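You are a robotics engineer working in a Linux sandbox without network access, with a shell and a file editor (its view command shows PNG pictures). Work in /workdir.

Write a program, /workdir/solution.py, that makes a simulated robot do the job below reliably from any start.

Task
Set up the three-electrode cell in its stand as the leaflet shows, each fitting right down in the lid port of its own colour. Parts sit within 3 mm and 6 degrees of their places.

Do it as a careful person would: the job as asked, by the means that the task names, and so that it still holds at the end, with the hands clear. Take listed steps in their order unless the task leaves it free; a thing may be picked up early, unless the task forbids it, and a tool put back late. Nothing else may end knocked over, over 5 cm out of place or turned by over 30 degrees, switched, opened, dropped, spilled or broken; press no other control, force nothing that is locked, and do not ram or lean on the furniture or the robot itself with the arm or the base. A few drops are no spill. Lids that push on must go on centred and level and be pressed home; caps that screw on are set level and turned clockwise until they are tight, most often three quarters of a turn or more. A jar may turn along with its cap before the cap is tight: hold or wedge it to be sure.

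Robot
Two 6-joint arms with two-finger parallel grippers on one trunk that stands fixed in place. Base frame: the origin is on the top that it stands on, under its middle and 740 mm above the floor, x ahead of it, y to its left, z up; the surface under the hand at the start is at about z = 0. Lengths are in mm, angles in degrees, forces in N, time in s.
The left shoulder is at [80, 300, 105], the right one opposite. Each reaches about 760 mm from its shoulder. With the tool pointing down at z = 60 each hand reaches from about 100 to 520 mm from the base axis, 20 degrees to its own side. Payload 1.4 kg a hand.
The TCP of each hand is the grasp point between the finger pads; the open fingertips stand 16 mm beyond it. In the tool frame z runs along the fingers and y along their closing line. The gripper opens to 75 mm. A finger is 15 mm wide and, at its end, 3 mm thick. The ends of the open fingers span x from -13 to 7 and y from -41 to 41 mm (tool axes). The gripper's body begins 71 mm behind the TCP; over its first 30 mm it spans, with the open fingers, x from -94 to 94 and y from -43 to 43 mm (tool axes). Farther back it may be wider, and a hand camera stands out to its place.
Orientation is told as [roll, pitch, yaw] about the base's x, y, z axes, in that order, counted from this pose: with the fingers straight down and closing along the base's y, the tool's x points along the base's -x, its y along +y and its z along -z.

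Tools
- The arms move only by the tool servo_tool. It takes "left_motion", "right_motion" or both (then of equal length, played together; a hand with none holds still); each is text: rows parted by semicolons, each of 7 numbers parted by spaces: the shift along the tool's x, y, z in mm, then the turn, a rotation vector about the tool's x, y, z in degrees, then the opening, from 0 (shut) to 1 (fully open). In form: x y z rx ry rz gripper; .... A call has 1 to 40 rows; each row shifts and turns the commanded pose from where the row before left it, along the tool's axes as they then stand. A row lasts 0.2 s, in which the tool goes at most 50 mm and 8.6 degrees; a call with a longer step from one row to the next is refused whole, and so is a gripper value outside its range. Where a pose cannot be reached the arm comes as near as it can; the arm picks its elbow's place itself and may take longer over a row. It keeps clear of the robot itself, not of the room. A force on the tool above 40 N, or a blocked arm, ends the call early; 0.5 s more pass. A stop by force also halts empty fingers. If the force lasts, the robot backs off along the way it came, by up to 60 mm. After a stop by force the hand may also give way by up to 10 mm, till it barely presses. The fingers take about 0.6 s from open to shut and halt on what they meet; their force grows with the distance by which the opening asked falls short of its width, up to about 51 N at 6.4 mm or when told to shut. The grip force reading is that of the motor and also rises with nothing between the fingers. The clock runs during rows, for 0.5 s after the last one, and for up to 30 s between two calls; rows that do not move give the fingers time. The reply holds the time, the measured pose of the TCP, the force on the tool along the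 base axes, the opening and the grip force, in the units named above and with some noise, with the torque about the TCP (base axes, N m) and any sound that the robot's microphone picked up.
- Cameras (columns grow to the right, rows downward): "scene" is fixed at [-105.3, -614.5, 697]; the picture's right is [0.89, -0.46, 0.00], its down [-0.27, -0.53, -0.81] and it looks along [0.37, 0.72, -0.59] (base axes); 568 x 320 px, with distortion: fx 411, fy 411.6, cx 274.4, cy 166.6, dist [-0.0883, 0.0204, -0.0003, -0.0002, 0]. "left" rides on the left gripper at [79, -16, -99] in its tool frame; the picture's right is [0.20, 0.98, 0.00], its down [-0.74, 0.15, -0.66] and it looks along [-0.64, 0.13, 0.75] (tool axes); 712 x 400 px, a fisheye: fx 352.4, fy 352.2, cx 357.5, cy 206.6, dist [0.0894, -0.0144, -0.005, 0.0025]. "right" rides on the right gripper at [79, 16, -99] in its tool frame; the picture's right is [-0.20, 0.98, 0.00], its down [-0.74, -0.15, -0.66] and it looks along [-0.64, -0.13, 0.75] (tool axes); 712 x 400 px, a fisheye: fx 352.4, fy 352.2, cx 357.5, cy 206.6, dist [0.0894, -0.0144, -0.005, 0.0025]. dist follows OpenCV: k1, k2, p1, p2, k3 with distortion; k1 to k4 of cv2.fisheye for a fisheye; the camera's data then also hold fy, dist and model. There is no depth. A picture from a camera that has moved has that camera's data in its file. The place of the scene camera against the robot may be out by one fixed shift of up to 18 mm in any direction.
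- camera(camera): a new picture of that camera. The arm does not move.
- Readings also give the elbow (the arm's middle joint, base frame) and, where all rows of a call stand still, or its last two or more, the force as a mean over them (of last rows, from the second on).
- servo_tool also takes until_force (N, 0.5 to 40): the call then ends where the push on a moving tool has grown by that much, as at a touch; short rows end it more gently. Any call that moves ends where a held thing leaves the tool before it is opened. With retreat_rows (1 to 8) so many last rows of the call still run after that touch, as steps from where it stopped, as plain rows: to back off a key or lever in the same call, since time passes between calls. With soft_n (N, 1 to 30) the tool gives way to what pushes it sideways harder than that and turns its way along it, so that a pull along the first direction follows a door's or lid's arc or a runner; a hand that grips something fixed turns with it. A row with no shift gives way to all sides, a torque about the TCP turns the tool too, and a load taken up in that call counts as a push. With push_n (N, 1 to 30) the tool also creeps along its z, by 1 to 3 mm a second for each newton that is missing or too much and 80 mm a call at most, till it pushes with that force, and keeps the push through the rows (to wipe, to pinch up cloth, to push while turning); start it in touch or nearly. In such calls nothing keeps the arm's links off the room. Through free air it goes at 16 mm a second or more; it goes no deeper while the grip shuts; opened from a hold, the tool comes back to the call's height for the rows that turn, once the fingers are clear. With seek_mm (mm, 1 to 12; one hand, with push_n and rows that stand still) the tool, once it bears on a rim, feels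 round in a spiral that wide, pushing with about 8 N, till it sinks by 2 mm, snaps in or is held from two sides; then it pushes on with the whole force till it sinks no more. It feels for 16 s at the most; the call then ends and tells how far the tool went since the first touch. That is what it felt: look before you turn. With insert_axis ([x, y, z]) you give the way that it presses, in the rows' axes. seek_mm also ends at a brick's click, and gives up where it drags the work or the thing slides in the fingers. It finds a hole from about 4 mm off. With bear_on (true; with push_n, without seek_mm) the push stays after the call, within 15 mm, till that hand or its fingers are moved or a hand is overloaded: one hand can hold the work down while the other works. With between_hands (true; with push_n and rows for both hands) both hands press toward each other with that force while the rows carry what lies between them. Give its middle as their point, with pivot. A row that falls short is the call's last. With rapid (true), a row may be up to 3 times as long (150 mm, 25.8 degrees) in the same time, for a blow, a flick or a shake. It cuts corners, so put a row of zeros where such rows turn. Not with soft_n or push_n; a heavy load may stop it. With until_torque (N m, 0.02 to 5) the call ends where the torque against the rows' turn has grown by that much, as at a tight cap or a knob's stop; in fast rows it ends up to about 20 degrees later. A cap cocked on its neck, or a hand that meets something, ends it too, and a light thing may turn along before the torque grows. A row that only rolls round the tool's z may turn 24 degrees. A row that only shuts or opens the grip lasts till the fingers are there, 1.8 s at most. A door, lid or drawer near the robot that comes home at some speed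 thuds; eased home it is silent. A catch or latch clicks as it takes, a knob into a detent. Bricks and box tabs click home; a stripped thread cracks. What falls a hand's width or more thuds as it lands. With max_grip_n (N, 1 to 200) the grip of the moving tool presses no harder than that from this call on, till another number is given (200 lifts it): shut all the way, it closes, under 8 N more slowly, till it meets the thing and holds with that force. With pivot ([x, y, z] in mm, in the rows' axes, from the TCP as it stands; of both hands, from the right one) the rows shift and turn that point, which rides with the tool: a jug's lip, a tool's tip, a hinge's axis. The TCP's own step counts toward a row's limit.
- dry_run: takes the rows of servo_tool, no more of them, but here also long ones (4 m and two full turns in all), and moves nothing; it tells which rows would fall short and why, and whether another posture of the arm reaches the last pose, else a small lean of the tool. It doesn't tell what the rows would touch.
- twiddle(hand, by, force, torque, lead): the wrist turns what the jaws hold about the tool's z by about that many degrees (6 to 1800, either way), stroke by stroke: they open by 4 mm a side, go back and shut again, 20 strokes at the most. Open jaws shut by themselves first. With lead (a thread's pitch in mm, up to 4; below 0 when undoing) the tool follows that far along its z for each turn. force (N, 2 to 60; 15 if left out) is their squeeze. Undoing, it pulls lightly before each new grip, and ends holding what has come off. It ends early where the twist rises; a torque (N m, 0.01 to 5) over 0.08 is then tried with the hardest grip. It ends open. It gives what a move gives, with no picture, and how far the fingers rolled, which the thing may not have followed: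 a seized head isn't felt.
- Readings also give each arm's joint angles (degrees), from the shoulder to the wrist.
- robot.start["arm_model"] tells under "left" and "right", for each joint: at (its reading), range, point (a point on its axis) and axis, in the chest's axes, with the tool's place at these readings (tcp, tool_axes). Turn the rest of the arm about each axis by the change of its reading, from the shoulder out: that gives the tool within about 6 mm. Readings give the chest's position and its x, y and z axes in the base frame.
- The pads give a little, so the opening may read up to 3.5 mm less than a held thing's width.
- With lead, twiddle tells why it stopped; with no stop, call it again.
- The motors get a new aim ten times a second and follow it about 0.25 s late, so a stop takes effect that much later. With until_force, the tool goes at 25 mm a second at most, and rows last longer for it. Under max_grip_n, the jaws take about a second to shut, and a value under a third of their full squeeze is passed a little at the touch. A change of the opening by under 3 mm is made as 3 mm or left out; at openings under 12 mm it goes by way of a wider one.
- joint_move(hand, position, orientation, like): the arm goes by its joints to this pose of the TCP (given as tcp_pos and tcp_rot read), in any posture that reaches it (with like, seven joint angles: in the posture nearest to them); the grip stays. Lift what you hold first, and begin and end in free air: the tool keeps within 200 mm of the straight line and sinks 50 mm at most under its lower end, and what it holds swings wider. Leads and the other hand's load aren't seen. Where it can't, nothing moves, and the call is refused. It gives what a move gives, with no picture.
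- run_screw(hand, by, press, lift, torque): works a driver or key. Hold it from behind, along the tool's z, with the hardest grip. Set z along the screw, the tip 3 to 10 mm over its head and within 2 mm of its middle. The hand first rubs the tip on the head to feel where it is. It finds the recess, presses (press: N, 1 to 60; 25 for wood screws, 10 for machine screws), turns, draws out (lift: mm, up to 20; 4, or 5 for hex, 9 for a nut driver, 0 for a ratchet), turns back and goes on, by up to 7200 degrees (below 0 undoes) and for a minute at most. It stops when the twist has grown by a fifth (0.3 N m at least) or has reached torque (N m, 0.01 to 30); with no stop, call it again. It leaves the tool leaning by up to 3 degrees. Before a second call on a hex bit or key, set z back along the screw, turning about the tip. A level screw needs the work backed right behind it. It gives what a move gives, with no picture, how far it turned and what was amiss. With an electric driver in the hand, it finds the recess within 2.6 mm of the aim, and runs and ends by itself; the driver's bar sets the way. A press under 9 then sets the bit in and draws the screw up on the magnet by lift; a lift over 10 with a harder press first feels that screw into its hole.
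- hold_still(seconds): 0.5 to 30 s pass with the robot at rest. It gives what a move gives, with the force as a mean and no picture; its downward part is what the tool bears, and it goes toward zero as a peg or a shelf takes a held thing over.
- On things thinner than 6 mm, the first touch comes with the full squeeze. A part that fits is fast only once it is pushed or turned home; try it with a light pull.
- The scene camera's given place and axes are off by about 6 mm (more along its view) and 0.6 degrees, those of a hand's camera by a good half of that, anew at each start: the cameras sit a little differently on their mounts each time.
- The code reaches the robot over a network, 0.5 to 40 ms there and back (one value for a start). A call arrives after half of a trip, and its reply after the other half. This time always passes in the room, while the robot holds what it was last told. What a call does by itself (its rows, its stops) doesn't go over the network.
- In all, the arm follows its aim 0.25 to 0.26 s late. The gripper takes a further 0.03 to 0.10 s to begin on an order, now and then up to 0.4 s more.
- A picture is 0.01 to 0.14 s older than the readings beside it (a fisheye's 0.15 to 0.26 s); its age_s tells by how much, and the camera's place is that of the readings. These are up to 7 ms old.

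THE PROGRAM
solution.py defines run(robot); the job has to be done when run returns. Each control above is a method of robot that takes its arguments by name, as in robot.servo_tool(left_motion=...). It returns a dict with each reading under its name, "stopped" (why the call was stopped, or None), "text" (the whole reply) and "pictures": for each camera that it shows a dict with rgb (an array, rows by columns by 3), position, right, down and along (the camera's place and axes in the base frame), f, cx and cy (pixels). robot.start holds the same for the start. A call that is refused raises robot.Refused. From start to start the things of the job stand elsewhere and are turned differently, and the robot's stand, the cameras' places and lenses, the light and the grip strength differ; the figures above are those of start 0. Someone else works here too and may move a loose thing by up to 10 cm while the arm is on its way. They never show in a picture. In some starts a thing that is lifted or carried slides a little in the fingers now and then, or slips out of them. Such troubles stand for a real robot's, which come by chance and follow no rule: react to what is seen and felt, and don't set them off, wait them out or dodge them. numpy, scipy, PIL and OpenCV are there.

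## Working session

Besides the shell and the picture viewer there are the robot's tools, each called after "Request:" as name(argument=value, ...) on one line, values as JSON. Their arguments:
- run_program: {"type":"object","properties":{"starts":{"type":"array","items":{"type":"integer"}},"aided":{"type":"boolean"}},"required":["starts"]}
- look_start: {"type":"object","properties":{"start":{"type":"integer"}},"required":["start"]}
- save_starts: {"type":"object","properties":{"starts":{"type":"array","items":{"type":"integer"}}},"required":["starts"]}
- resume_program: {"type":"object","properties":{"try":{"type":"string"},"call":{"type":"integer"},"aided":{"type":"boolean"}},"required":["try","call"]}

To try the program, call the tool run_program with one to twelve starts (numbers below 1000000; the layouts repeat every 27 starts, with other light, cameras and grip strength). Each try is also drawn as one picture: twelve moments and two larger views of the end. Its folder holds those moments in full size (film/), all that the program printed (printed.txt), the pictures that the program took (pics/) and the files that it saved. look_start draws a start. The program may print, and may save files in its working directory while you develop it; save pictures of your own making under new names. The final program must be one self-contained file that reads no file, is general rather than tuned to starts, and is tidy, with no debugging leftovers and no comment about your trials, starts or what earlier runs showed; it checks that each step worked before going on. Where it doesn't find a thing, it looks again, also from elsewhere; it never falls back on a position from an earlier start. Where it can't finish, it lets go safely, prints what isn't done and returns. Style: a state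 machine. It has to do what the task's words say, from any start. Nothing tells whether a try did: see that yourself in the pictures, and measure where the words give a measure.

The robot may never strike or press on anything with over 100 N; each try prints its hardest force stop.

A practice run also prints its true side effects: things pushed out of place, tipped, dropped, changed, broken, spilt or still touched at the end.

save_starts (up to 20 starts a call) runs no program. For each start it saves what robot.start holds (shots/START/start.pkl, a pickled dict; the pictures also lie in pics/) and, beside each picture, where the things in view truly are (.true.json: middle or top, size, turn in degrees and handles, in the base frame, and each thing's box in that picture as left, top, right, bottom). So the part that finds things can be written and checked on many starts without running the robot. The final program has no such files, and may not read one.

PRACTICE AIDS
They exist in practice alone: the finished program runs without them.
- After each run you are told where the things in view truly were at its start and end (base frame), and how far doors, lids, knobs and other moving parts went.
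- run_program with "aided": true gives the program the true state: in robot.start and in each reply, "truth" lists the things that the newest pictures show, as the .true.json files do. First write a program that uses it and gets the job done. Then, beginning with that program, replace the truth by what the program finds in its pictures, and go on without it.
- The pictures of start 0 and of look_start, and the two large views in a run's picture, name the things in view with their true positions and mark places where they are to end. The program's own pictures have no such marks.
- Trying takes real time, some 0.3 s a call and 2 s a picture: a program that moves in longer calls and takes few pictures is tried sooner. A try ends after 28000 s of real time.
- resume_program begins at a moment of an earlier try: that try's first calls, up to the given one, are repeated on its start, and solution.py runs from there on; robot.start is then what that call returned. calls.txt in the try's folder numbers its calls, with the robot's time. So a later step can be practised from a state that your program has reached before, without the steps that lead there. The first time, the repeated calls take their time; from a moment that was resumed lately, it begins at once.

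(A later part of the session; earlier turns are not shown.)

```bash
cd /workdir; wc -l src/*.py; cat src/80_job.py
```

```text
   114 src/10_geometry.py
   287 src/20_arm.py
   115 src/30_room.py
   114 src/40_view.py
   229 src/45_shapes.py
   167 src/50_fit.py
   122 src/55_model.py
   245 src/60_eyes.py
   195 src/70_plan.py
   547 src/80_job.py
  2135 total


# ---------------------------------------------------------------- the job

OVERHEAD = 190  # The height from which a hand first looks down on a part.
HOVER = 4  # How far over its seat the tip of a part is centred.
PATIENCE = 12  # After so many setbacks with one part, the job is given up.


def note(*words): #DEV
    print(*words) #DEV


class Job:
    """The state machine. Each state is a method that returns the next one; Trouble leads to recover."""

    def __init__(self, robot):
        left, right = self.arms = Arm(robot, "left"), Arm(robot, "right")
        left.other, right.other = right, left
        self.model = Model(self.arms)
        self.things = self.model.things
        self.eyes = Eyes(robot, self.model)
        self.plan = Planner(robot, self.model, self.eyes)
        self.places = {name: (self.things[part.parent], part.seat) for name, part in PARTS.items()}
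        self.slots = {name: (self.things["rack"], shift([x, 0, RACK_TOP])) for name, x in SLOTS.items()}
        for name, slot in self.slots.items():
            self.model.put(self.things[name], *slot, IN_HOLE)
        self.todo, self.setbacks, self.inspections = list(PARTS), 0, 0
        self.name = self.origin = self.goal = self.arm = self.hold = self.height = self.rise = self.twist = None

    def run(self, state):
        while state:
            note("--", state.__name__, self.name) #DEV
            try:
                state = state() if self.setbacks < PATIENCE + 8 else self.finish()
            except (Trouble, ValueError) as trouble:
                print("Setback: %s." % trouble)
                self.setbacks += 1
                state = self.recover
        print("Not done: %s." % ", ".join(self.todo) if self.todo else "The cell is set up.")

    # ---- helpers

    @property
    def thing(self):
        return self.things[self.name]

    @property
    def part(self):
        return PARTS[self.name]

    @property
    def parking(self):
        """Whether the part is on its way to somewhere else than its place."""
        return self.goal is not self.places[self.name]

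    def parking_place(self):
        """The part's slot in the rack, or else a free spot on the table."""
        return self.slots.get(self.name) or (None, self.plan.free_spot(self.name, self.place(self.name)))

    def goals(self):
        """Where to take the part, best first: to its place, to a parking place or, if it lies on its side, to where it
        lies so that it can be stood up."""
        W, places = self.model.pose(self.thing), [self.places[self.name], self.parking_place()]
        yield from places[:1] if self.thing.parent is self.things["rack"] else places
        for yaw in range(0, 360, 30) if lying(W) else ():
            spot = self.plan.free_spot(self.name, self.place(self.name))
            spot = spot @ turn(2, yaw * RAD) @ shift(W[:3, 3] * [-1, -1, 0]) @ W
            if any(self.plan.grip(self.name, spot, *place) for place in places):
                yield None, spot

    def place(self, name):
        """The pose in which a part belongs at the end."""
        parent, local = self.places[name]
        return self.model.pose(parent) @ local

    def seat(self, name, x=None):
        """The pose that a part is bound for: its place or, for the present part, its goal."""
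        parent, local = self.goal if name == self.name else self.places[name]
        return self.model.pose(parent, x) @ local

    def lid_astray(self):
        """How far the lid is shifted (x, y) and turned from its place over the stand, and that place."""
        place = self.model.pose(self.things["stand"]) @ PARTS["cell"].seat @ self.places["lid"][1]
        M = inv(place) @ self.model.pose(self.things["lid"])
        return M[:2, 3], yaw_of(M), place

    def in_hand(self):
        """The part's pose in the tool frame."""
        return inv(self.arm.hand()) @ self.model.pose(self.thing)

    def offset(self, name):
        """Where a part's tip is from where it belongs, in the axes of its seat, and the covariance of that."""
        def tip(x):
            M = inv(self.seat(name, x)) @ self.model.pose(self.things[name], x)
            return shift(apply(M, [tip_of(name)])[..., 0, :] - tip_of(name))

        M, spread = self.model.expect(tip)
        return M[:3, 3], spread[:3, :3]

    def lean(self, name):
        """By how many degrees a part leans in its seat."""
        return lean_of(inv(self.seat(name)) @ self.model.pose(self.things[name])) / RAD

    def travel(self, arm, q, level=None):
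        """Takes an arm to a posture by a free way, first clearing the other arm out of it if need be."""
        if arm.spare(q) < 0:
            raise Trouble("the %s arm cannot reach there" % arm.side)
        if not self.model.children(arm.other):
            path = self.plan.room(arm, others=[]).route(arm.q, q, level)
            self.give_way(arm.other, path[::max(1, len(path) // 6)][::-1], q)
        path = self.plan.room(arm).route(arm.q, q, level)
        arm.follow(path, 200 if level is None else 120)

    def give_way(self, arm, *postures):
        """Moves an idle arm aside if it is near the other arm in one of these postures."""
        room = self.plan.room(arm, others=np.vstack(postures))
        if room.apart(arm.q[None])[0] < 35:
            rests = np.array([self.rest(arm, side * RAD) for side in (0, 25, 50, 75)])
            goal = rests[np.argmax(np.minimum(room.clearance(rests), 25) + np.minimum(room.apart(rests), 60))]
            arm.follow(self.plan.room(arm).route(arm.q, goal), 200)

    @staticmethod
    def rest(arm, outward, radius=200, tilt=20):
        """A folded posture high over the table, turned outward from straight ahead."""
        yaw = -arm.mirror * outward
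        return arm.ik(hand_pose(arm.base + [radius * np.cos(yaw), radius * np.sin(yaw), 215], yaw, tilt * RAD))

    def visit(self, arm, postures):
        """Takes an arm to the first of the postures that it has a free way to."""
        for q in postures:
            with suppress(Trouble):
                return arm.follow(self.plan.room(arm).route(arm.q, q), 200)

    def search(self, names):
        """Looks over the table from ever new places until the named things are found."""
        for _ in range(14):
            missing = [name for name in names if self.things[name].lost]
            blind = [arm for arm in self.arms if not self.eyes.oriented(arm)]
            if not missing and not blind:
                return
            weights = sum(self.eyes.unseen[name] for name in missing or ["stand"])
            arms = [arm for arm in self.arms if not self.model.children(arm)]
            if blind and not self.things["stand"].lost:
                arms = blind[:1]
                weights = 1.0 * (norm(self.eyes.spots - self.model.pose(self.things["stand"])[:3, 3]) < 90)
            fallen = any(self.things[name].fell for name in missing)
            options = {arm: self.plan.overviews(arm, weights, fallen) for arm in arms}
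            arm = max(arms, key=lambda a: options[a][0][0] if options[a] else -1)
            self.visit(arm, [q for _, q in options[arm]])
            self.eyes.look(arm)
        missing = [name for name in names if self.things[name].lost]
        if missing:
            self.setbacks += 3
            raise Trouble("the %s is not to be found" % " and the ".join(missing))

    def lose(self, thing):
        """Marks a thing on the table as gone from its place, so that it is sought, first of all near there."""
        thing.lost = True
        self.eyes.unseen[thing.name] = 1 / (1 + (norm(self.eyes.spots - self.model.pose(thing)[:3, 3]) / 120) ** 4)
        raise Trouble("the %s is not where it was" % thing.name)

    def examine(self, arm, points):
        """Has an arm look at some points from close by."""
        self.visit(arm, self.plan.closeups(arm, [arm.other.q] * 2, points, np.eye(3), None))
        return self.eyes.look(arm)

    def watch(self, postures, again=False):
        """Has the idle arm look at the part and its seat from where that tells most, keeping clear of the working
        arm in the postures. With again, it looks from where it is."""
        watcher, seat = self.arm.other, self.seat(self.name)
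        if not again:
            mouth = tip_of(self.name) + [0, 0, self.part.depth]
            middle = inv(self.part.seat)[:2, 3]
            points = apply(seat, np.vstack([mouth + np.outer([4, 10, 20, self.part.depth + 8], UP),
                                            circle(22 if self.name in PORTS else 38, mouth[2] + 1, 6, middle)]))
            if self.name == "lid" and not self.parking:
                points = np.vstack([points, apply(self.seat("cell"), circle(45, 10, 4))])
            R = seat[:3, :3]
            spread = np.linalg.inv(np.linalg.inv(R @ self.offset(self.name)[1] @ R.T) + np.eye(3) / 2 ** 2)
            self.visit(watcher, self.plan.closeups(watcher, postures, points, spread, self.thing))
        return self.eyes.look(watcher)

    def over_seat(self, height, steer=False):
        """The tool's pose that holds the part upright and so high above its seat. With steer, a fitting that is in
        its port takes the lid back to its place, going a little beyond for the play between them."""
        seat = self.seat(self.name)
        if steer and self.name in PORTS and not self.parking:
            moved, turned, place = self.lid_astray()
            place = place @ upright(*np.clip(-moved / 3, -0.4, 0.4), 0, np.clip(-turned / 2, -1.5 * RAD, 1.5 * RAD))
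            seat[:2, 3] = (place @ self.part.seat)[:2, 3]
        return seat @ shift(height * np.round(seat[2, :3])) @ self.twist @ inv(self.in_hand())

    def column(self):
        """The working arm's postures high over the seat, just over it and in it."""
        return self.arm.solve(np.array([self.over_seat(height) for height in (self.rise, self.part.depth, 0)]))

    def run_in(self, beyond=0):
        """A stroke that ends with the part's tip just over its seat, or goes on so far."""
        tip = apply(self.in_hand(), [tip_of(self.name)])[0]
        self.arm.stroke(self.over_seat(self.part.depth + HOVER), tip, -UP, beyond)

    def disturb(self):
        """Allows for the play of the cell and of the parts in their seats, after one of them was touched."""
        for name, play in dict(cell=doubt(0.4, 0.4, 0, 0.3, 0.3, 0), lid=doubt(0.3, 0.3, 0.05, 0.2, 0.2, 2)).items():
            if name not in self.todo:
                self.model.loosen(self.things[name], play)
        for name in self.model.children(self.things["lid"]):
            self.model.loosen(self.things[name], doubt(0.15, 0.15, 0, 0.7, 0.7, 0))

    def raise_hand(self, arm, least):
        """Takes a hand straight up by at least so much, and on until it is clear, as far as the arm reaches."""
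        heights = np.arange(least % 5, 150, 5)
        poses = shift(np.outer(heights, UP)) @ arm.hand()
        postures = arm.solve(poses)
        reachable = np.minimum.accumulate(arm.spare(postures)) > min(arm.spare(arm.q), 1) - 0.5
        clear = self.plan.room(arm, others=[]).clearance(postures)
        merit = np.minimum(heights - least, 0) + np.minimum(clear, 12) - heights / 1000
        if reachable.any():
            arm.slide(poses[np.argmax(merit[reachable])], 45)

    def sink_hand(self, arm):
        """Takes a hand straight down until it or its load is about to touch something."""
        poses = shift(np.outer(np.arange(0, 300, 3), -UP)) @ arm.hand()
        free = self.plan.room(arm).clearance(arm.solve(poses)) > 0
        arm.slide(poses[max(np.argmin(free) - 1, 0)], 30, free=False)

    def read_label(self):
        """Finds out which long side of the stand has the label, and so which way round the lid goes."""
        for arm, side in [(arm, side) for side in (-1, 1) for arm in self.arms]:
            if abs(self.eyes.label) < 6:
                edge = [(x, 57 * side, 8) for x in (0, -60, 60)]
                self.examine(arm, apply(self.model.pose(self.things["stand"]), edge))
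        note("label", self.eyes.label) #DEV
        self.places["lid"] = self.things["cell"], PARTS["lid"].seat @ turn(2, np.pi * (self.eyes.label < 0))

    def take_hold(self, hold):
        """Supposes that the jaws have centred the part, which had the pose hold in them, and set it square."""
        centre = shift([0, 0, self.height])
        askew = unsmall(hold @ inv(self.hold))
        hold = hold @ centre
        hold[1, 3], hold[:3, :3] = 0, (turn(1, askew[4]) @ self.hold)[:3, :3]
        pivot = shift(hold[:3, 3])
        hold = hold @ inv(centre)
        spread = spread_about(inv(hold) @ pivot, np.array([1.2, 0.25, 1.2, 0.5, 1.2, 0.5])) + doubt(0, 0, 0, 0, 0, 2)
        self.model.put(self.thing, self.arm, hold, spread)

    def set_down(self):
        """Supposes that the part rests on its seat, or somewhat higher, until pictures tell."""
        parent, local = self.goal
        self.thing.fell = lying(local)
        if parent is None:
            pose = local @ self.twist if self.name == "lid" else local
            self.model.put(self.thing, None, pose, resting(local, NUDGED))
        else:
            self.model.put(self.thing, parent, local, doubt(0.5, 0.5, 3, 0.7, 0.7, 4 * (self.name == "lid")))

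    def sits(self, name):
        """Whether a part is right down in its seat and, where that is its business, the lid is not turned."""
        offset = self.offset(name)[0]
        note("sits", name, offset.round(2), "lean %.1f lid %.1f" % (self.lean(name), self.lid_astray()[1] / RAD), self.lid_astray()[0].round(1)) #DEV
        turned = name in ("lid", "blue") and abs(self.lid_astray()[1]) >= 4.5 * RAD
        return offset[2] < 2 and self.lean(name) < 4 and not turned

    def holding(self):
        """Whether the jaws stand as wide as the part."""
        return abs(self.arm.width - self.part.width + 1) < 4

    # ---- states

    def survey(self):
        """Folds both arms up and finds the stand, the parts and the leaflet."""
        for arm in self.arms:
            arm.opening = 0
            outward = -arm.mirror * arm.q[0]
            arm.follow(np.vstack([np.linspace(arm.q, self.rest(arm, outward, 300), 20),
                                  np.linspace(self.rest(arm, outward, 300), self.rest(arm, outward), 20)]), 150)
        for outward in (-40, 10, -15, -65):
            for arm in self.arms:
                missing = any(self.things[name].lost for name in FOUND) or not self.eyes.oriented(arm)
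                if self.eyes.leaflet_score < 0.82 or missing and outward in (-40, 10):
                    self.visit(arm, [self.rest(arm, outward * RAD, 190, 16)])
                    self.eyes.look(arm)
        self.search(FOUND)
        return self.choose

    def choose(self):
        """Takes up the next part and decides how to grip it. If no grip gets it to its place, it is parked first."""
        if not self.todo:
            return self.inspect
        if self.setbacks >= PATIENCE:
            return self.finish
        self.name = self.todo[0]
        self.search({"stand", self.thing.root().name})
        if self.name == "lid":
            self.read_label()
        for self.goal in self.goals():
            grip = self.plan.grip(self.name, self.model.pose(self.thing), *self.goal)
            if grip:
                break
        else:
            self.setbacks += 3
            raise Trouble("no hand can carry the %s to its place" % self.name)
        self.setbacks += self.parking
        self.arm, self.hold, self.height, self.rise = grip
        note(self.arm.side, "tilt %.0f rise %.0f" % (180 - lean_of(self.hold) / RAD, self.rise)) #DEV
        return self.approach

    def approach(self):
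        """Brings the open hand up to the part, checking from above and from close by that it is still there."""
        arm, was, seen = self.arm, self.model.pose(self.thing), {}
        arm.opening = self.part.openings[0] / OPEN
        low = stand_off(self.name)
        high = OVERHEAD - (was @ inv(self.hold))[2, 3]
        for lifts in np.arange(high, low + 25, -15), [low]:
            grip = self.model.pose(self.thing) @ inv(self.hold)
            postures = arm.solve(shift(np.outer(lifts, UP)) @ grip)
            postures = postures[arm.spare(postures) > 1]
            if len(postures):
                self.give_way(arm.other, arm.solve(np.array([grip, shift([0, 0, self.rise]) @ grip])))
                self.travel(arm, postures[0])
                seen = self.eyes.look(arm)
                moved = unsmall(inv(was) @ self.model.pose(self.thing)) / UNITS
                if norm(moved[:3]) > 12 or (self.name != "cell" and abs(moved[5]) > 8):
                    self.setbacks += 1
                    return self.choose
        self.plan.tried.append(self.hold)
        if seen.get(self.name):
            return self.grasp
        if self.thing.parent is None or not seen.get(self.thing.root().name):
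            self.lose(self.thing.root())
        self.setbacks += 1
        return self.retrieve

    def grasp(self):
        """Slides the jaws round the part, centres them and shuts them."""
        arm, part = self.arm, self.part
        grip = self.model.pose(self.thing) @ inv(self.hold)
        point = apply(self.hold, [(0, 0, self.height)])
        arm.slide(grip, 45)
        for attempt in range(5):
            miss = apply(inv(arm.hand()) @ grip, point)[0] - point[0]
            note("grip miss", miss.round(1)) #DEV
            if abs(miss[1]) < (0.9 if self.name in PORTS else 1.5) and norm(miss) < 2.2 + 0.4 * attempt:
                break
            if attempt and norm(miss) > 9:
                raise Trouble("something is in the way of the jaws")
            arm.stroke(grip, point[0], -UP)
        hold, under = self.in_hand(), self.thing.parent
        self.origin = under, inv(self.model.pose(under)) @ self.model.pose(self.thing)
        arm.grip(0, part.force)
        note("width", arm.width, arm.reply[arm.side + "_grasp_force"]) #DEV
        if not self.holding():
            raise Trouble("the jaws did not shut on the %s" % self.name)
        if under:
            self.model.loosen(self.thing.root(), doubt(0.7, 0.7, 0, 0, 0, 0.4))
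        self.take_hold(hold)
        return self.lift

    def lift(self):
        """Draws the part straight up and checks that it came along."""
        self.arm.slide(shift([0, 0, self.rise]) @ self.arm.hand(), 40)
        if not self.holding():
            raise Trouble("the %s slipped out of the jaws" % self.name)
        return self.carry

    def carry(self):
        """Brings the part over its seat and checks there that both are as thought. If it cannot be set down there as it
        is held, it goes to a parking place or back to where it came from."""
        arm = self.arm
        if not self.parking:
            self.search(["stand"])
        for self.goal in self.goal, self.parking_place(), self.origin:
            self.plan.open_up(self.model.pose(self.thing)[:3, 3], self.seat(self.name)[:3, 3])
            self.twist, self.rise = self.plan.setting(arm, self.name, self.seat(self.name), self.goal[0])
            if self.twist is not None:
                break
            self.setbacks += 1
        else:
            self.sink_hand(arm)
            return self.retrieve
        was, column = self.seat(self.name), self.column()
        self.give_way(arm.other, column)
        self.travel(arm, column[0], arm.hand())
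        if not self.holding():
            raise Trouble("the %s slipped out of the jaws" % self.name)
        self.model.loosen(self.thing, self.model.slack(self.thing) / 10)
        seen = self.eyes.look(arm)
        seen.update({name: True for name, shown in self.watch(column).items() if shown})
        if not (self.parking or seen.get("stand") or seen.get(self.part.parent)):
            self.lose(self.things["stand"])
        if norm((self.seat(self.name) - was)[:3, 3]) > 12:
            self.setbacks += 1
            return self.carry
        if not (self.parking or seen.get(self.name)):
            raise Trouble("the %s does not show in the jaws" % self.name)
        return self.align if self.goal[0] else self.lower

    def align(self):
        """Lowers the part to just over its seat and centres it there, seen from two sides."""
        arm, leeway = self.arm, 1.3 if self.name == "cell" else 1
        arm.slide(self.over_seat(self.part.depth + HOVER + 3), 40)
        self.watch(None, again=True)
        mouth = apply(self.seat(self.name), [tip_of(self.name) + self.part.depth * UP])
        if self.plan.lens(arm).shows(self.model.eye(arm), mouth, 5, 480)[0]:
            self.eyes.look(arm)
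        for _ in range(2):
            spread = self.offset(self.name)[1]
            note("offset", self.offset(self.name)[0].round(2), np.sqrt(np.diag(spread)).round(2), "lean %.1f" % self.lean(self.name)) #DEV
            if spread[0, 0] + spread[1, 1] < (0.5 * leeway) ** 2:
                break
            self.watch(self.column())
        for _ in range(3):
            for _ in range(3):
                self.run_in()
                note("   stroke", self.offset(self.name)[0].round(2), "lean %.1f" % self.lean(self.name)) #DEV
                offset = self.offset(self.name)[0]
                if norm(offset[:2]) < 0.8 * leeway or offset[2] < self.part.depth - 2:
                    break
            self.watch(None, again=True)
            offset = self.offset(self.name)[0]
            note("offset", offset.round(2), "lean %.1f" % self.lean(self.name)) #DEV
            if offset[2] < self.part.depth - 2.5 and norm(offset[:2]) < 2:
                return self.lower
            if norm(offset[:2]) < 1.1 * leeway and self.lean(self.name) < 2:
                break
        return self.enter

    def enter(self):
        """Runs the part into the mouth of its seat and checks that it has gone in."""
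        self.run_in(HOVER + 7.4)
        note("entered", self.offset(self.name)[0].round(2), self.arm.force) #DEV
        self.model.loosen(self.thing, self.model.slack(self.thing) / 4)
        self.disturb()
        self.watch(None, again=True)
        offset = self.offset(self.name)[0]
        note("seen", offset.round(2), "lean %.1f" % self.lean(self.name)) #DEV
        if offset[2] > self.part.depth - 3 or not self.holding():
            raise Trouble("the %s did not go in" % self.name)
        return self.lower

    def lower(self):
        """Lowers the part all the way, and again if it stays high or has left the lid out of place."""
        for attempt in range(4):
            if attempt or self.offset(self.name)[0][2] > 20:
                self.arm.slide(self.over_seat(min(12, self.part.depth - 4), True), 30, free=False)
                note("down", self.offset(self.name)[0].round(2), self.arm.force) #DEV
            self.arm.slide(self.over_seat(-min(attempt, 2), True), 25, free=False)
            note("down", self.offset(self.name)[0].round(2), self.arm.force) #DEV
            self.disturb()
            self.watch(None, again=True)
            moved, turned, _ = self.lid_astray()
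            astray = norm(moved) > 1.4 if self.name == "green" else self.name != "cell" and abs(turned) > 2.6 * RAD
            note("seen", self.offset(self.name)[0].round(2), "lean %.1f lid %.1f" % (self.lean(self.name), turned / RAD), moved.round(1)) #DEV
            if self.offset(self.name)[0][2] < 2.5 and (self.parking or not astray):
                break
        return self.release

    def release(self):
        """Opens the jaws and draws the hand straight up."""
        self.arm.grip(self.part.openings[1])
        self.set_down()
        self.raise_hand(self.arm, stand_off(self.name))
        self.disturb()
        return self.choose if self.parking else self.check

    def check(self):
        """Looks whether the part sits right down in its seat, and if it seems not to, again from elsewhere."""
        seen = self.eyes.look(self.arm).get(self.name)
        for attempt in range(3):
            if attempt:
                self.set_down()
            seen = self.watch([self.arm.q] * 2, again=not attempt).get(self.name) or seen and not attempt
            if seen and self.sits(self.name):
                self.todo.remove(self.name)
                self.setbacks, self.plan.tried = 0, []
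                return self.choose
        raise Trouble("the %s does not sit right" % self.name)

    def inspect(self):
        """Looks over the finished cell, from several sides if need be. Fittings that are amiss are put in once more."""
        self.inspections += 1
        amiss = list(PARTS)[1:]
        for arm in self.arms * 2:
            if amiss:
                for name in amiss:
                    self.model.loosen(self.things[name], doubt(0, 0, 1.5, 0, 0, 0))
                seen = self.examine(arm, apply(self.seat("lid"), circle(22, LID_TOP, 6)))
                amiss = [name for name in amiss if seen.get(name) is False or not self.sits(name)]
        note("amiss", amiss) #DEV
        self.todo = amiss
        return self.choose if amiss and "lid" not in amiss and self.inspections < 2 else self.finish

    def recover(self):
        """Gets the hand clear after a setback and goes back to the step that makes up for it."""
        if self.arm is None:
            return self.survey if self.setbacks < PATIENCE / 2 else self.finish
        if self.thing.parent is not self.arm:
            self.arm.grip(max(self.arm.width, self.part.openings[1]))
            self.raise_hand(self.arm, 25)
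            return self.choose
        if not self.holding():
            return self.retrieve
        if not self.parking and (self.setbacks % 5 == 0 or self.setbacks >= PATIENCE):
            self.goal = self.parking_place()
        self.raise_hand(self.arm, 15)
        return self.carry

    def retrieve(self):
        """Looks for a missing part in its slot and in its seat. If it is in neither, it is sought on the table."""
        arm, thing = self.arm, self.thing
        below = upright(*self.model.pose(thing)[:2, 3], 0, 0)
        self.model.put(thing, None, below, NUDGED)
        thing.lost = True
        with suppress(Trouble):
            arm.grip(self.part.openings[0])
            self.raise_hand(arm, 25)
        for self.goal in filter(None, (self.slots.get(self.name), self.places[self.name])):
            for watcher in arm, arm.other:
                self.set_down()
                points = apply(self.seat(self.name), circle(8, self.part.grips[0][0], 4))
                seen = self.examine(watcher, points).get(self.name)
                if seen:
                    return self.choose if self.parking else self.check
                if seen is False:
                    break
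        self.model.put(thing, None, below, NUDGED)
        thing.fell = True
        self.lose(thing)

    def finish(self):
        """Puts down what is still held and folds both arms up, clear of everything."""
        for arm in self.arms:
            if self.model.children(arm):
                with suppress(Trouble, ValueError):
                    self.sink_hand(arm)
                with suppress(Trouble, ValueError):
                    arm.grip(self.part.openings[0])
                    self.thing.lost = True
                    self.raise_hand(arm, stand_off(self.name))
            with suppress(Trouble, ValueError):
                self.visit(arm, [self.rest(arm, side * RAD) for side in (25, 0, 50)])


def run(robot):
    job = Job(robot)
    job.run(job.survey)
```

```bash
cd /workdir; cat runs/033_start15/notes.txt | cut -c1-170 | sed -n 1,260p
```

```text
0 -- survey None
4    look l 
6    look r sta+ gre+ blu+ red+ bla+ yel+ rac+ cel+
8    look l lid+ cel+
8 -- choose None
8 left tilt 20 rise 62
8 -- approach cell
10    look l lid+
12    look l lid+ cel-
12 Setback: the cell is not where it was.
12 -- recover cell
14 -- choose cell
16    look l lid+ cel+
16 left tilt 20 rise 62
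16 -- approach cell
18    look l lid+
20    look l lid+ cel+
20 -- grasp cell
21 grip miss [1.2 1.8 0.4]
23 grip miss [ 1.9 -1.4  0.6]
24 width 56.1 23.2
24 -- lift cell
25       truth [244.0, 303.0, 96.0] 117.0 1 inhand [ 6.6  0.2 10.9]
25 -- carry cell
25    LET GO ('cell', 'carry', 4) of 14 [222.7, 187.9, 117.9] [([246.0, 281.0, 35.0], 0)]
26    STOP 26 test: let go
26       truth [246.0, 281.0, 35.0] 83.0 0 inhand [48.3 95.1 70.8]
26 Setback: the left arm stopped short (test: let go).
26 -- recover cell
26 -- retrieve cell
30    look l sta+ cel-
30 Setback: the cell is not where it was.
30 -- recover cell
32 -- choose cell
34       found [(np.float64(0.75), np.float64(0.0), np.int64(220), array([246., 280.,   0.]), array([0., 0., 1.]))]
34    look l sta+ cel+
34 left tilt 20 rise 62
34 -- approach cell
36       found []
36    look l sta+ gre+ red+ rac+
38       found [(np.float64(0.79), np.float64(0.87), np.int64(192), array([245., 282.,   0.]), array([0., 0., 1.]))]
38    look l sta+ lid+ gre+ bla+ rac+ cel+
38 -- grasp cell
39 grip miss [-0.   0.   0.3]
40 width 56.1 24.1
40 -- lift cell
41       truth [245.0, 282.0, 96.0] 83.0 0 inhand [ 3.1  0.6 10.7]
41 -- carry cell
42       truth [202.0, 159.0, 109.0] 80.0 1 inhand [ 3.3  1.2 11.6]
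43       truth [202.0, 159.0, 109.0] 80.0 1 inhand [ 3.3  0.6 11.6]
43       fit cell 0.72 n161 su0 [ 0.4 -0.2  0.3  0.   0.1  0.4]
43    look l sta+ gre+ blu+ red+ yel+ rac+ cel+
44       truth [203.0, 159.0, 110.0] 80.0 1 inhand [ 2.6 -0.1 10.4]
45       truth [203.0, 159.0, 110.0] 80.0 1 inhand [ 2.4 -0.  10.2]
45       fit cell 0.48 n152 su3 [-0.2  0.4  0.  -0.1 -0.2  0. ]
45    look r sta+ gre+ red+ bla+ rac+ cel+ blu+
45 -- align cell
46       truth [200.0, 155.0, 76.0] 80.0 0 inhand [ 2.9  1.  10.9]
47       truth [200.0, 155.0, 76.0] 80.0 0 inhand [ 3.   1.  10.9]
47       fit cell 0.51 n145 su1 [ 0.3  0.5 -0.2  0.1 -0.1  0. ]
47    look r sta+ gre+ blu+ red+ bla+ rac+ cel+
48       truth [200.0, 155.0, 76.0] 80.0 0 inhand [ 2.9  0.3 10.8]
48       fit cell 0.69 n161 su1 [-0.1  0.   0.   0.   0.1 -0. ]
48    look l sta+ gre+ blu+ red+ yel+ rac+ cel+
48 offset [ 0.72 -0.79 26.58] [0.1  0.11 0.12] lean 0.3
49       truth [196.0, 155.0, 94.0] 79.0 1 inhand [ 3.4  0.4 10.7]
50       truth [200.0, 157.0, 74.0] 81.0 1 inhand [ 3.5  0.1 10.2]
50    stroke [-0.82 -0.34 24.22] lean 0.2
51       truth [200.0, 157.0, 74.0] 81.0 1 inhand [ 3.5  0.2 10.2]
51       fit cell 0.57 n145 su1 [-0.   0.4 -0.   0.1 -0.   0. ]
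51    look r sta+ gre+ red+ bla+ rac+ cel+
51 offset [-1.12 -0.49 24.3 ] lean 0.2
51 -- enter cell
52       truth [198.0, 152.0, 88.0] 80.0 1 inhand [ 4.6 -0.2 15.9]
53       truth [201.0, 156.0, 58.0] 81.0 1 inhand [ 5.   0.3 15.3]
53 entered [-0.11  0.54 13.59] [ 1.6  0.5 -0.5]
54       truth [201.0, 156.0, 58.0] 81.0 1 inhand [ 5.1  0.4 15.3]
54       fit cell 0.19 n113 su25 [-8.   8.   3.1  6.7  6.8 -0. ]
54       fit cell 0.24 n113 su33 [  7.7  -8.1 -21.   -7.5  -7.6   0. ]
54       fit cell 0.18 n99 su11 [-10.9  10.8   4.1   8.    8.   -0. ]
54       fit cell 0.35 n80 su41 [ -1.7   1.  -23.2   7.5   7.4  -0. ]
54    look r sta+ gre+ red+ bla+ rac+ cel-
54 seen [-0.11  0.53 13.7 ] lean 0.2
54 -- lower cell
55       truth [200.0, 155.0, 50.0] 81.0 0 inhand [ 5.6 -0.8 14.9]
55 down [0.39 0.63 5.51] [-0.2 -0.9  6. ]
56       truth [200.0, 155.0, 50.0] 81.0 0 inhand [ 5.7 -0.8 14.9]
56       fit cell 0.27 n87 su2 [-0.2 -0.6 -1.9 -0.7 -0.5 -0. ]
56       fit cell 0.27 n87 su12 [10.1 -9.8 -9.5 -8.4 -8.5 -0. ]
56       fit cell 0.26 n69 su7 [ 8.9 -9.   1.6 -9.2 -8.8  0. ]
56       fit cell 0.45 n73 su19 [ -0.8   0.4 -13.7   6.8   6.9  -0. ]
56    look r sta+ gre+ red+ bla+ rac+
56 seen [0.48 0.62 5.51] lean 0.5 lid -92.3 [-266.7   32. ]
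57       truth [201.0, 156.0, 55.0] 81.0 0 inhand [ 5.1 -0.2 15.4]
57 down [-0.51  0.28 10.8 ] [ 0.6  1.8 -0.8]
58       truth [202.0, 155.0, 50.0] 81.0 0 inhand [ 4.8 -0.1 15.1]
58 down [0.15 1.44 5.41] [ 1.1 -1.2  5.7]
59       truth [202.0, 155.0, 50.0] 81.0 0 inhand [ 4.8 -0.1 15.1]
59       fit cell 0.46 n88 su4 [ 0.1 -1.1 -3.2 -0.5 -0.4 -0. ]
59    look r sta+ gre+ red+ bla+ rac+ cel+
59 seen [1.12 1.87 2.23] lean 0.9 lid -92.3 [-266.7   32. ]
59 -- release cell
60       truth [202.0, 155.0, 50.0] 81.0 0 inhand [ 4.7  0.3 15.1]
61 -- check cell
62    look l gre+ blu+ red+ yel+ rac+ cel+
63    look r sta+ gre+ red+ bla+ rac+ cel+
63 sits cell [0.14 0.25 0.37] lean 0.3 lid -92.3 [-266.7   32. ]
63 -- choose cell
65    look l sta+ cel+
67    look r sta+ cel+
69    look l sta+ cel+
71    look r sta+ cel+
71 label 0.0
71 left tilt 20 rise 44
71 -- approach lid
73    look l sta+ lid+
75    look l lid+
75 -- grasp lid
76 grip miss [-0.5  0.9 -0.5]
77 width 58.1 34.7
77 -- lift lid
78    STOP 78 stopped in row 7 (left hand): the held thing left the tool; the commanded pose is now the measured one
78    TEXT 78 ['stopped in row 7 (left hand): the held thing left the tool; the commanded pose is now the measured one']
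78       truth [275.0, 413.0, 10.0] 170.0 0 inhand [11.4  1.9 47.2]
78 Setback: the left arm stopped short (stopped in row 7 (left hand): the held thing left the tool; the commanded pose is now the measured one).
78 -- recover lid
78 -- retrieve lid
82    look l sta+ lid-
82 Setback: the lid is not where it was.
82 -- recover lid
84 -- choose lid
86       found [(np.float64(1.0), np.float64(0.0), np.int64(210), array([279., 415.,   0.]), array([0., 0., 1.]))]
86    look l sta+ lid+ cel+
88       found []
88    look l sta+ red+ rac+ cel+
90       found []
90    look r sta+ cel+
92       found []
92    look l sta+
94       found []
94    look r sta+ lid+ red+ rac+ cel+
94 label 0.0
94 left tilt 12 rise 44
94 -- approach lid
96       found [(np.float64(1.0), np.float64(0.0), np.int64(146), array([278., 412.,   0.]), array([0., 0., 1.]))]
96    look l sta+ lid+ cel+
98       found [(np.float64(0.99), np.float64(0.0), np.int64(225), array([278., 415.,   0.]), array([0., 0., 1.]))]
98    look l sta+ lid+ cel+
98 -- grasp lid
99 grip miss [-0.3  0.4 -0.3]
100 width 58.1 35.5
100 -- lift lid
101       truth [275.0, 411.0, 51.0] 169.0 0 inhand [-0.4 -1.9 14.7]
101 -- carry lid
102       truth [276.0, 411.0, 51.0] 169.0 0 inhand [-1.  -1.5 15.1]
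102    LET GO ('lid', 'carry', 11) of 21 [216.6, 171.2, 139.3] [([195.0, 266.0, 10.0], 0)]
103    STOP 103 test: let go
103       truth [195.0, 266.0, 10.0] 59.0 0 inhand [-11.7  91.7 134.1]
103 Setback: the left arm stopped short (test: let go).
103 -- recover lid
103 -- retrieve lid
107    look l lid- red+ rac+
107 Setback: the lid is not where it was.
107 -- recover lid
109 -- choose lid
111       found []
111    look l sta+ cel-
113       found [(np.float64(0.96), np.float64(0.0), np.int64(189), array([195., 268.,   0.]), array([0., 0., 1.]))]
113    look l sta+ lid+ cel-
115       found []
115    look l sta+ lid+ cel+
117       found []
117    look r sta+ lid+ cel+
119       found [(np.float64(1.0), np.float64(0.0), np.int64(171), array([194., 268.,   0.]), array([0., 0., 1.]))]
119    look l sta+ lid+ gre+ red+ rac+ cel+
121       found []
121    look r sta+ cel+
121 label 0.0
121 left tilt 4 rise 64
121 -- approach lid
123       found [(np.float64(0.93), np.float64(0.0), np.int64(223), array([197., 267.,   0.]), array([0., 0., 1.]))]
123    look l lid+
125       found [(np.float64(0.98), np.float64(0.0), np.int64(224), array([197., 267.,   0.]), array([0., 0., 1.]))]
125    look l lid+
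125 -- grasp lid
126 grip miss [-0.7 -0.2  1.6]
127 width 58.1 36.1
127 -- lift lid
128       truth [196.0, 265.0, 72.0] 59.0 0 inhand [-1.5  0.2 16.1]
128 -- carry lid
129       truth [196.0, 265.0, 72.0] 59.0 0 inhand [-1.1  0.4 16.6]
130       truth [202.0, 153.0, 128.0] -98.0 1 inhand [-2.4 -1.  16.6]
131       truth [202.0, 153.0, 128.0] -98.0 1 inhand [-2.4 -0.5 16.8]
131       fit lid 0.94 n205 su0 [-0.4  0.   0.1  0.1 -0.   0.1]
131    look l sta+ lid+ gre+ rac+ cel-
132       truth [202.0, 153.0, 128.0] -98.0 1 inhand [-1.7 -0.1 16.5]
133       truth [202.0, 153.0, 128.0] -98.0 1 inhand [-1.7 -0.2 16.5]
133       fit lid 0.59 n220 su0 [-0.1  0.1 -0.1  0.  -0.1  0. ]
133       fit lid 0.59 n220 su0 [-0.3  0.2 -0.2  0.  -0.3  0. ]
133    look r sta+ lid- gre+ blu+ red+ bla+ yel+ rac+ cel+
133 -- align lid
134       truth [201.0, 155.0, 101.0] -99.0 1 inhand [-2.6 -0.9 16.4]
135       truth [201.0, 155.0, 101.0] -99.0 1 inhand [-2.7 -1.  16.5]
135       fit lid 0.61 n220 su2 [ 0.1 -0.3 -0.9 -0.  -0.1  0. ]
135    look r sta+ lid+ gre+ blu+ red+ bla+ yel+ rac+ cel+
136       truth [201.0, 155.0, 101.0] -99.0 1 inhand [-2.4 -0.8 15.7]
136       fit lid 0.94 n205 su0 [-0.  0.  0. -0.  0. -0.]
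136    look l sta+ lid+ cel+
136 offset [ 0.83 -0.18 15.45] [0.14 0.12 0.14] lean 0.6
137       truth [200.0, 154.0, 120.0] -99.0 1 inhand [-0.3  0.3 15.8]
138       truth [202.0, 157.0, 100.0] -98.0 1 inhand [-0.8 -0.6 15.2]
138    stroke [-0.63  0.1  13.74] lean 0.5
139       truth [202.0, 157.0, 100.0] -98.0 1 inhand [-0.9 -0.6 15.3]
139       fit lid 0.62 n219 su1 [-0.2 -0.3 -0.   0.  -0.   0. ]
139    look r sta+ lid+ gre+ blu+ red+ bla+ yel+ rac+ cel+
139 offset [-0.9  -0.11 13.88] lean 0.5
139 -- enter lid
140       truth [200.0, 152.0, 119.0] -99.0 1 inhand [-1.   0.2 15.8]
141       truth [202.0, 157.0, 88.0] -98.0 1 inhand [-0.7 -0.3 15.7]
141 entered [-0.51 -0.19  2.2 ] [ 0.7 -0.6 -0.9]
142       truth [202.0, 157.0, 88.0] -98.0 1 inhand [-0.8 -0.3 15.7]
142       fit lid 0.61 n220 su0 [-0.2  0.2  0.2  0.  -0.3  0.2]
142    look r sta+ lid+ gre+ blu+ red+ bla+ yel+ rac+ cel+
142 seen [-0.36  0.48  2.49] lean 0.6
142 -- lower lid
143       truth [201.0, 155.0, 85.0] -99.0 0 inhand [-1.7 -0.5 15.8]
143 down [ 0.92  0.03 -0.46] [ 1.1 -1.6 -1.2]
144       truth [201.0, 155.0, 85.0] -99.0 0 inhand [-1.7 -0.6 15.8]
144       fit lid 0.63 n220 su0 [-0.2  0.1 -0.1 -0.  -0.  -0. ]
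144    look r sta+ lid+ gre+ blu+ red+ bla+ yel+ rac+ cel+
144 seen [ 1.06  0.25 -0.44] lean 0.2 lid -0.3 [0.3 0.5]
144 -- release lid
145       truth [201.0, 155.0, 85.0] -99.0 0 inhand [-1.6 -0.5 15.9]
146 -- check lid
147    look l sta+ lid+ gre+ rac+
148    look r sta+ lid+ gre+ blu+ red+ bla+ yel+ rac+ cel+
148 sits lid [ 0.43  0.27 -0.8 ] lean 0.6 lid -0.3 [-0.   0.5]
148 -- choose lid
148 todo ['black', 'yellow', 'red', 'blue', 'green'] calls 148 pics 54 real 688 cpu 90 MB 616 {'ser': 371, 'cam': 113}
```

View /workdir/runs/033_start15/film.png

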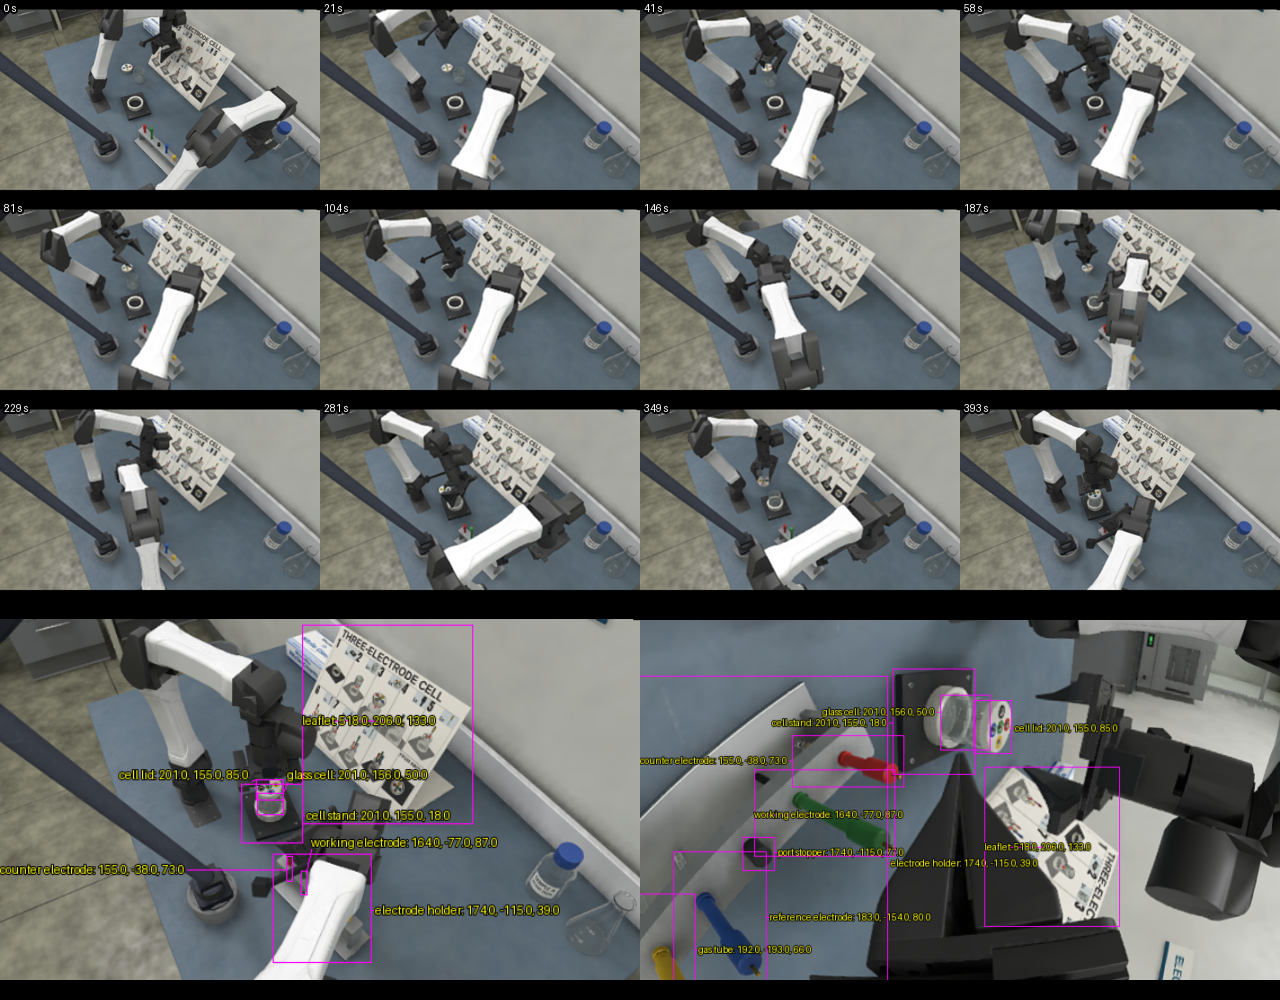

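```bash
cd /workdir; grep -H " label " runs/*/notes.txt | awk '{print $1,$3}' | sed 's/runs\///; s/\/notes.txt//' | column -c 200; cat src/60_eyes.py
```

```text
# ---------------------------------------------------------------- looking

def doubt(*sigma):
    """The covariance of a small pose with these deviations in mm and degrees."""
    return np.diag(np.square(sigma * UNITS))


def resting(M, spread):
    """The covariance, in its own axes, of a thing that rests at M and has the covariance spread along the table."""
    R = np.kron(np.eye(2), M[:3, :3])
    return R.T @ (spread + doubt(0, 0, 0.5, 1.5, 1.5, 0) * (M[2, 3] > 1)) @ R


ON_TABLE = doubt(100, 100, 0.1, 0.03, 0.03, 10)
IN_HOLE = doubt(0.3, 0.3, 0.15, 0.5, 0.5, 0.01)
NUDGED = doubt(4, 4, 0, 0, 0, 4)
SPOTTED = doubt(5, 5, 0, 0, 0, 2.5)
BLUR = doubt(0.25, 0.25, 0.25, 0.1, 0.1, 0.1)
BENCH = np.array([[0, -680], [680, 680]])
# The score at which a thing counts as spotted, and the support at which its fit holds.
FOUND = dict(stand=0.6, lid=0.45, cell=0.55, rack=0.6, **dict.fromkeys(PORTS, 0.6))
SUPPORT = dict(stand=0.55, lid=0.6, cell=0.45, black=0.58, yellow=0.55, red=0.6, blue=0.6, green=0.62)


class Eyes:
    """Takes pictures and keeps the model up to date with what they show."""

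    def __init__(self, robot, model):
        self.robot, self.model, self.things = robot, model, model.things
        self.label, self.leaflet_score, self.album = 0.0, 0.0, []
        self.spots = np.mgrid[60:620:40, -640:641:40, 20:21].reshape(3, -1).T.astype(float)
        self.unseen = {name: np.ones(len(self.spots)) for name in FOUND}
        for arm in model.arms:
            self.seat_camera(View(robot.start["pictures"][arm.side], arm, fingers=True))
            self.find_leaflet(View(robot.start["pictures"][arm.side], arm))

    def seat_camera(self, view):
        """Finds where the camera sits on the hand from the fingers that it sees."""
        def fingers(x):
            return inv(view.arm.lens_seat(x[..., view.arm.slot]))

        fit = Fit(view, fingers_shape(view.arm.width), *self.model.expect(fingers))
        if fit.support > 0.6:
            self.model.update(fingers, fit.M, fit.information, fit.pull)

    def oriented(self, arm):
        """Whether the arm's camera knows which way is up."""
        spread = self.model.expect(lambda x: inv(self.model.eye(arm, x)))[1]
        return spread[3, 3] + spread[4, 4] < (1.3 * RAD) ** 2

    def look(self, arm):
        """Takes a picture. Returns, for the things that should show in it, whether they did."""
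        self.model.age()
        view = View(self.robot.camera(camera=arm.side)["pictures"][arm.side], arm)
        seen = {}
        for name in ("stand", "lid", "rack", "cell", *PORTS):
            thing = self.things[name]
            if name not in ("stand", "lid") and not self.oriented(arm):
                break
            if name not in seen and not thing.lost:
                seen.update(self.track(view, thing))
            if thing.parent is None and (thing.lost or thing.fell or seen.get(name) is False):
                seen.update(self.find(view, thing))
        if self.oriented(arm):
            for name, weights in self.unseen.items():
                weights[self.covers(view.lens, self.model.eye(arm), self.things[name].fell)] *= 0.2
        if len(self.album) < 10:
            self.find_leaflet(view)
        return seen

    def covers(self, lens, eyes, fallen):
        """Which places of the table a camera at eyes shows well enough. A fallen thing takes a close, steep look."""
        steep = unit(eyes[..., None, :3, 3] - self.spots)[..., 2] > 0.75
        return lens.shows(eyes, self.spots, 50, 400) & steep if fallen else lens.shows(eyes, self.spots, 35, 540)

    def find_leaflet(self, view):
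        """Places the leaflet by this picture and all before it together, for each one shows only a part of it."""
        leaflet, views = self.things["leaflet"], []
        spots, yaws, _ = leaflet.shape.stances[0]
        self.album.append((view.arm, view.arm.q, view.lens, {look: view.likeness[look] for look, _ in spots}))
        blocks = self.model.blocks([thing for thing in self.things.values() if thing is not leaflet])
        for arm, q, lens, maps in self.album:
            if self.oriented(arm):
                eye, hidden = arm.hand(q) @ arm.lens_seat(), np.uint8(lens.hidden)
                for x, y, yaw, a, b, r, top in blocks:
                    X = apply(inv(eye) @ upright(x, y, 0, yaw), mirrored([(a + r, b + r, 0), (a + r, b + r, top)]))
                    if X[:, 2].min() > 0:
                        cv2.fillConvexPoly(hidden, cv2.convexHull(np.int32(lens.pixel(X))), 1)
                views.append((lens, eye, maps, hidden > 0))
        found = views and candidates(views, spots, yaws, (250, -680), (580, 680), 8, 0.5)
        if found and found[0][0] > 0.7:
            self.leaflet_score = found[0][0]
            self.model.put(leaflet, None, found[0][1], NUDGED)

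    def unhidden(self, eyes, points, but):
        """Which points no thing hides from their eyes."""
        free = np.ones(len(points), bool)
        for other in self.things.values():
            if other is not but and other.placed():
                M = inv(self.model.pose(other))
                free &= ~other.shape.hides(apply(M, points), apply(M, eyes), 0.3)
        return free

    def free_sight(self, arm, eye, points, but):
        """Which points are hidden from an arm's camera at eye neither by a thing nor by an arm."""
        free = self.unhidden(eye[None], points, but)
        for each in self.model.arms:
            free &= ~each.hides(each.q, points, eye[None], each is not arm)
        return free

    def fit(self, view, thing, M, spread):
        """Fits a thing from the guess M, and notes whether enough of it shows and whether the fit holds."""
        eye = self.model.eye(view.arm)
        fit = Fit(view, (LYING_SHAPES if lying(eye @ M) else SHAPES)[thing.name], M, spread + BLUR,
                  lambda X: self.free_sight(view.arm, eye[:3, 3], apply(eye, X), thing))
        fit.shows = fit.count >= 18 and (thing.name in PORTS or fit.share > 0.25)
        fit.holds = fit.shows and fit.support > SUPPORT[thing.name] and fit.surprise < 30
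        if thing.name == "stand":
            fit.holds &= fit.backing(DARK, otherwise=1) > 0.25  # Its ring fits at any turn; only its plate tells.
        return fit

    def sighting(self, view, thing):
        """A thing's pose in the camera's frame, as a function of the state."""
        return lambda x: inv(self.model.eye(view.arm, x)) @ self.model.pose(thing, x)

    def take_in(self, view, thing, fit):
        """Updates the model by a fit."""
        self.model.update(self.sighting(view, thing), fit.M, fit.information, fit.pull)
        if thing.name == "stand":
            self.read_label(view, fit.M)
        return {thing.name: True}

    def track(self, view, thing):
        """Looks for a thing where it should be, and if it is not there, as far off as it may have slid."""
        if not thing.placed():
            return {}
        if thing.name == "rack":
            seen = {}
            for name in sorted(self.model.children(thing), key=SUPPORT.get, reverse=True):
                seen.update(self.track(view, self.things[name]))
            return {**seen, "rack": sum(seen.values()) >= len(seen) / 2} if seen else {}
        M, spread = self.model.expect(self.sighting(view, thing))
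        if norm(M[:3, 3]) > (800 if thing.name == "stand" else 480):
            return {}
        fit = self.fit(view, thing, M, spread)
        if fit.shows and not fit.holds:
            slack = self.model.slack(thing)
            loose, slid = self.fit(view, thing, M, spread + slack), 0
            for slide in (15, 30) if thing.name == "cell" and isinstance(thing.parent, Arm) else ():
                lower = self.fit(view, thing, M @ shift(-slide * UP), spread + slack)
                if lower.holds and lower.support > max(0.55, loose.support + 0.1):
                    loose, slid = lower, slide
            if loose.holds and (slid or fit.surprise > 20 or loose.support > fit.support + 0.18):
                thing.local = thing.local @ shift(-slid * UP)
                self.model.loosen(thing, slack)
                fit = loose
            fit.holds = loose.holds
        if fit.holds:
            return self.take_in(view, thing, fit)
        return {thing.name: False} if fit.count >= 30 and (thing.name in PORTS or fit.share > 0.5) else {}

    def spot(self, view, thing):
        """Poses at which a thing may rest on the table: all over it, or around the place that it has left."""
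        was = None if thing.local is None else self.model.pose(thing)
        region = BENCH if thing.lost else was[:2, 3] + [[-140], [140]]
        heads = [(LOOKS[n], [(SLOTS[n], 0, RACK_TOP + k * HEAD_TOP[n]) for k in (0.3, 0.6, 0.85)])
                 for n in self.model.children(thing) if thing.name == "rack"]
        picture = view.lens, self.model.eye(view.arm), view.likeness, view.lens.hidden
        for spots, yaws, poses in thing.shape.stances[:None if thing.fell else 1]:
            for score, W in candidates([picture], spots + heads, yaws, *region, 3):
                for pose in W @ np.array(poses) if score > FOUND[thing.name] and not self.crowded(thing, W) else ():
                    # The stand looks much the same both ways round, so it keeps the way that it had.
                    about = thing.name == "stand" and was is not None and pose[:2, 0] @ was[:2, 0] < 0
                    yield pose @ turn(2, np.pi * about)

    def find(self, view, thing):
        """Looks for a thing on the table and takes the pose that fits best."""
        if thing.name == "rack":
            return self.find_rack(view, thing)
        fits = [(self.fit_afresh(view, thing, W), W) for W in self.spot(view, thing)]
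        fits = [(fit, W) for fit, W in fits if fit.holds]
        fits.sort(key=lambda pair: -pair[0].support - pair[0].backing(LINE, ROD))
        if thing.fell: note("      found", [(round(f.support, 2), round(f.backing(LINE, ROD), 2), f.count, W[:3, 3].round(), W[:3, 2].round(1)) for f, W in fits]) #DEV
        if not fits:
            return {}
        fit, W = fits[0]
        if thing.lost or not self.agrees(view, thing, fit):
            self.model.put(thing, None, W, resting(W, ON_TABLE))
        return self.take_in(view, thing, fit)

    def find_rack(self, view, rack):
        """The rack is known by the fittings in it."""
        for W in list(self.spot(view, rack)):
            saved, M = self.model.save(), inv(self.model.eye(view.arm)) @ W
            self.model.put(rack, None, W, ON_TABLE)
            self.model.update(self.sighting(view, rack), M, np.linalg.pinv(SPOTTED))
            seen = self.track(view, rack)
            if seen.get("rack"):
                return seen
            self.model.restore(saved)
        return {}

    def fit_afresh(self, view, thing, W):
        """Fits a thing that was spotted at W: its bearing is known then, its distance and lean hardly."""
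        M, spread = self.model.expect(lambda x: inv(self.model.eye(view.arm, x)) @ W)
        sight = unit(inv(M)[:3, 3])
        bearing = np.zeros((6, 6))
        bearing[:3, :3] = (np.eye(3) - np.outer(sight, sight)) / 4 ** 2
        spread = np.linalg.inv(np.linalg.inv(spread + resting(W, ON_TABLE)) + bearing)
        fit = self.fit(view, thing, M, spread)
        fit = self.fit(view, thing, fit.M, spread / 4) if fit.support > 0.25 and fit.surprise < 30 else fit
        if thing.name in PORTS:
            fit.holds &= fit.share > 0.5 and fit.count > 30 and fit.support > 0.8
        elif lying(W):
            # Only its graduation tells which end of a lying cell is open.
            fit.holds &= fit.share > 0.7 and fit.support > 0.7 and fit.backing(LINE) > 0.83
        else:
            fit.holds &= fit.share > 0.5 and fit.count > 60 and (thing.name != "stand" or fit.backing(DARK) > 0.45)
        return fit

    def agrees(self, view, thing, fit):
        """Whether a fit agrees with where the thing is thought to be."""
        M, spread = self.model.expect(self.sighting(view, thing))
        d = unsmall(inv(M) @ fit.M)
        return d @ np.linalg.solve(np.eye(6) + fit.information @ (spread + BLUR), fit.information @ d) < 25

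    def crowded(self, thing, W):
        """Whether another known thing already stands at W."""
        blocks = self.model.blocks([t for t in self.things.values() if t.root() is not thing and t.name != "leaflet"])
        return block_gaps(blocks, W[:3, 3]) < 15

    def read_label(self, view, M):
        """Weighs up whether the stand's label is on the long side towards its -y (above 0) or on the other."""
        eye = inv(M)[:3, 3]
        side = np.sign(eye[1])
        points = np.array([(x, 55 * side, z) for x in np.r_[-30:31:2, -62:-44:2, 46:63:2] for z in (7, 8.5, 10)])
        uv, pose = view.lens.pixel(apply(M, points)), self.model.pose(self.things["stand"])
        tall = norm(uv[0] - uv[2]) / 3
        if abs(eye[1]) > 120 and tall > 0.45 and view.lens.usable(uv).all():
            if self.free_sight(view.arm, apply(pose, [eye])[0], apply(pose, points), self.things["stand"]).all():
                level = cv2.remap(view.rgb, uv[None].astype(np.float32), None, cv2.INTER_LINEAR)[0].mean(1)
                lettering = level[:93].mean() - level[93:].mean()
                self.label -= side * tall * np.clip(lettering - 8, -8, 8)bash: column: command not found
```

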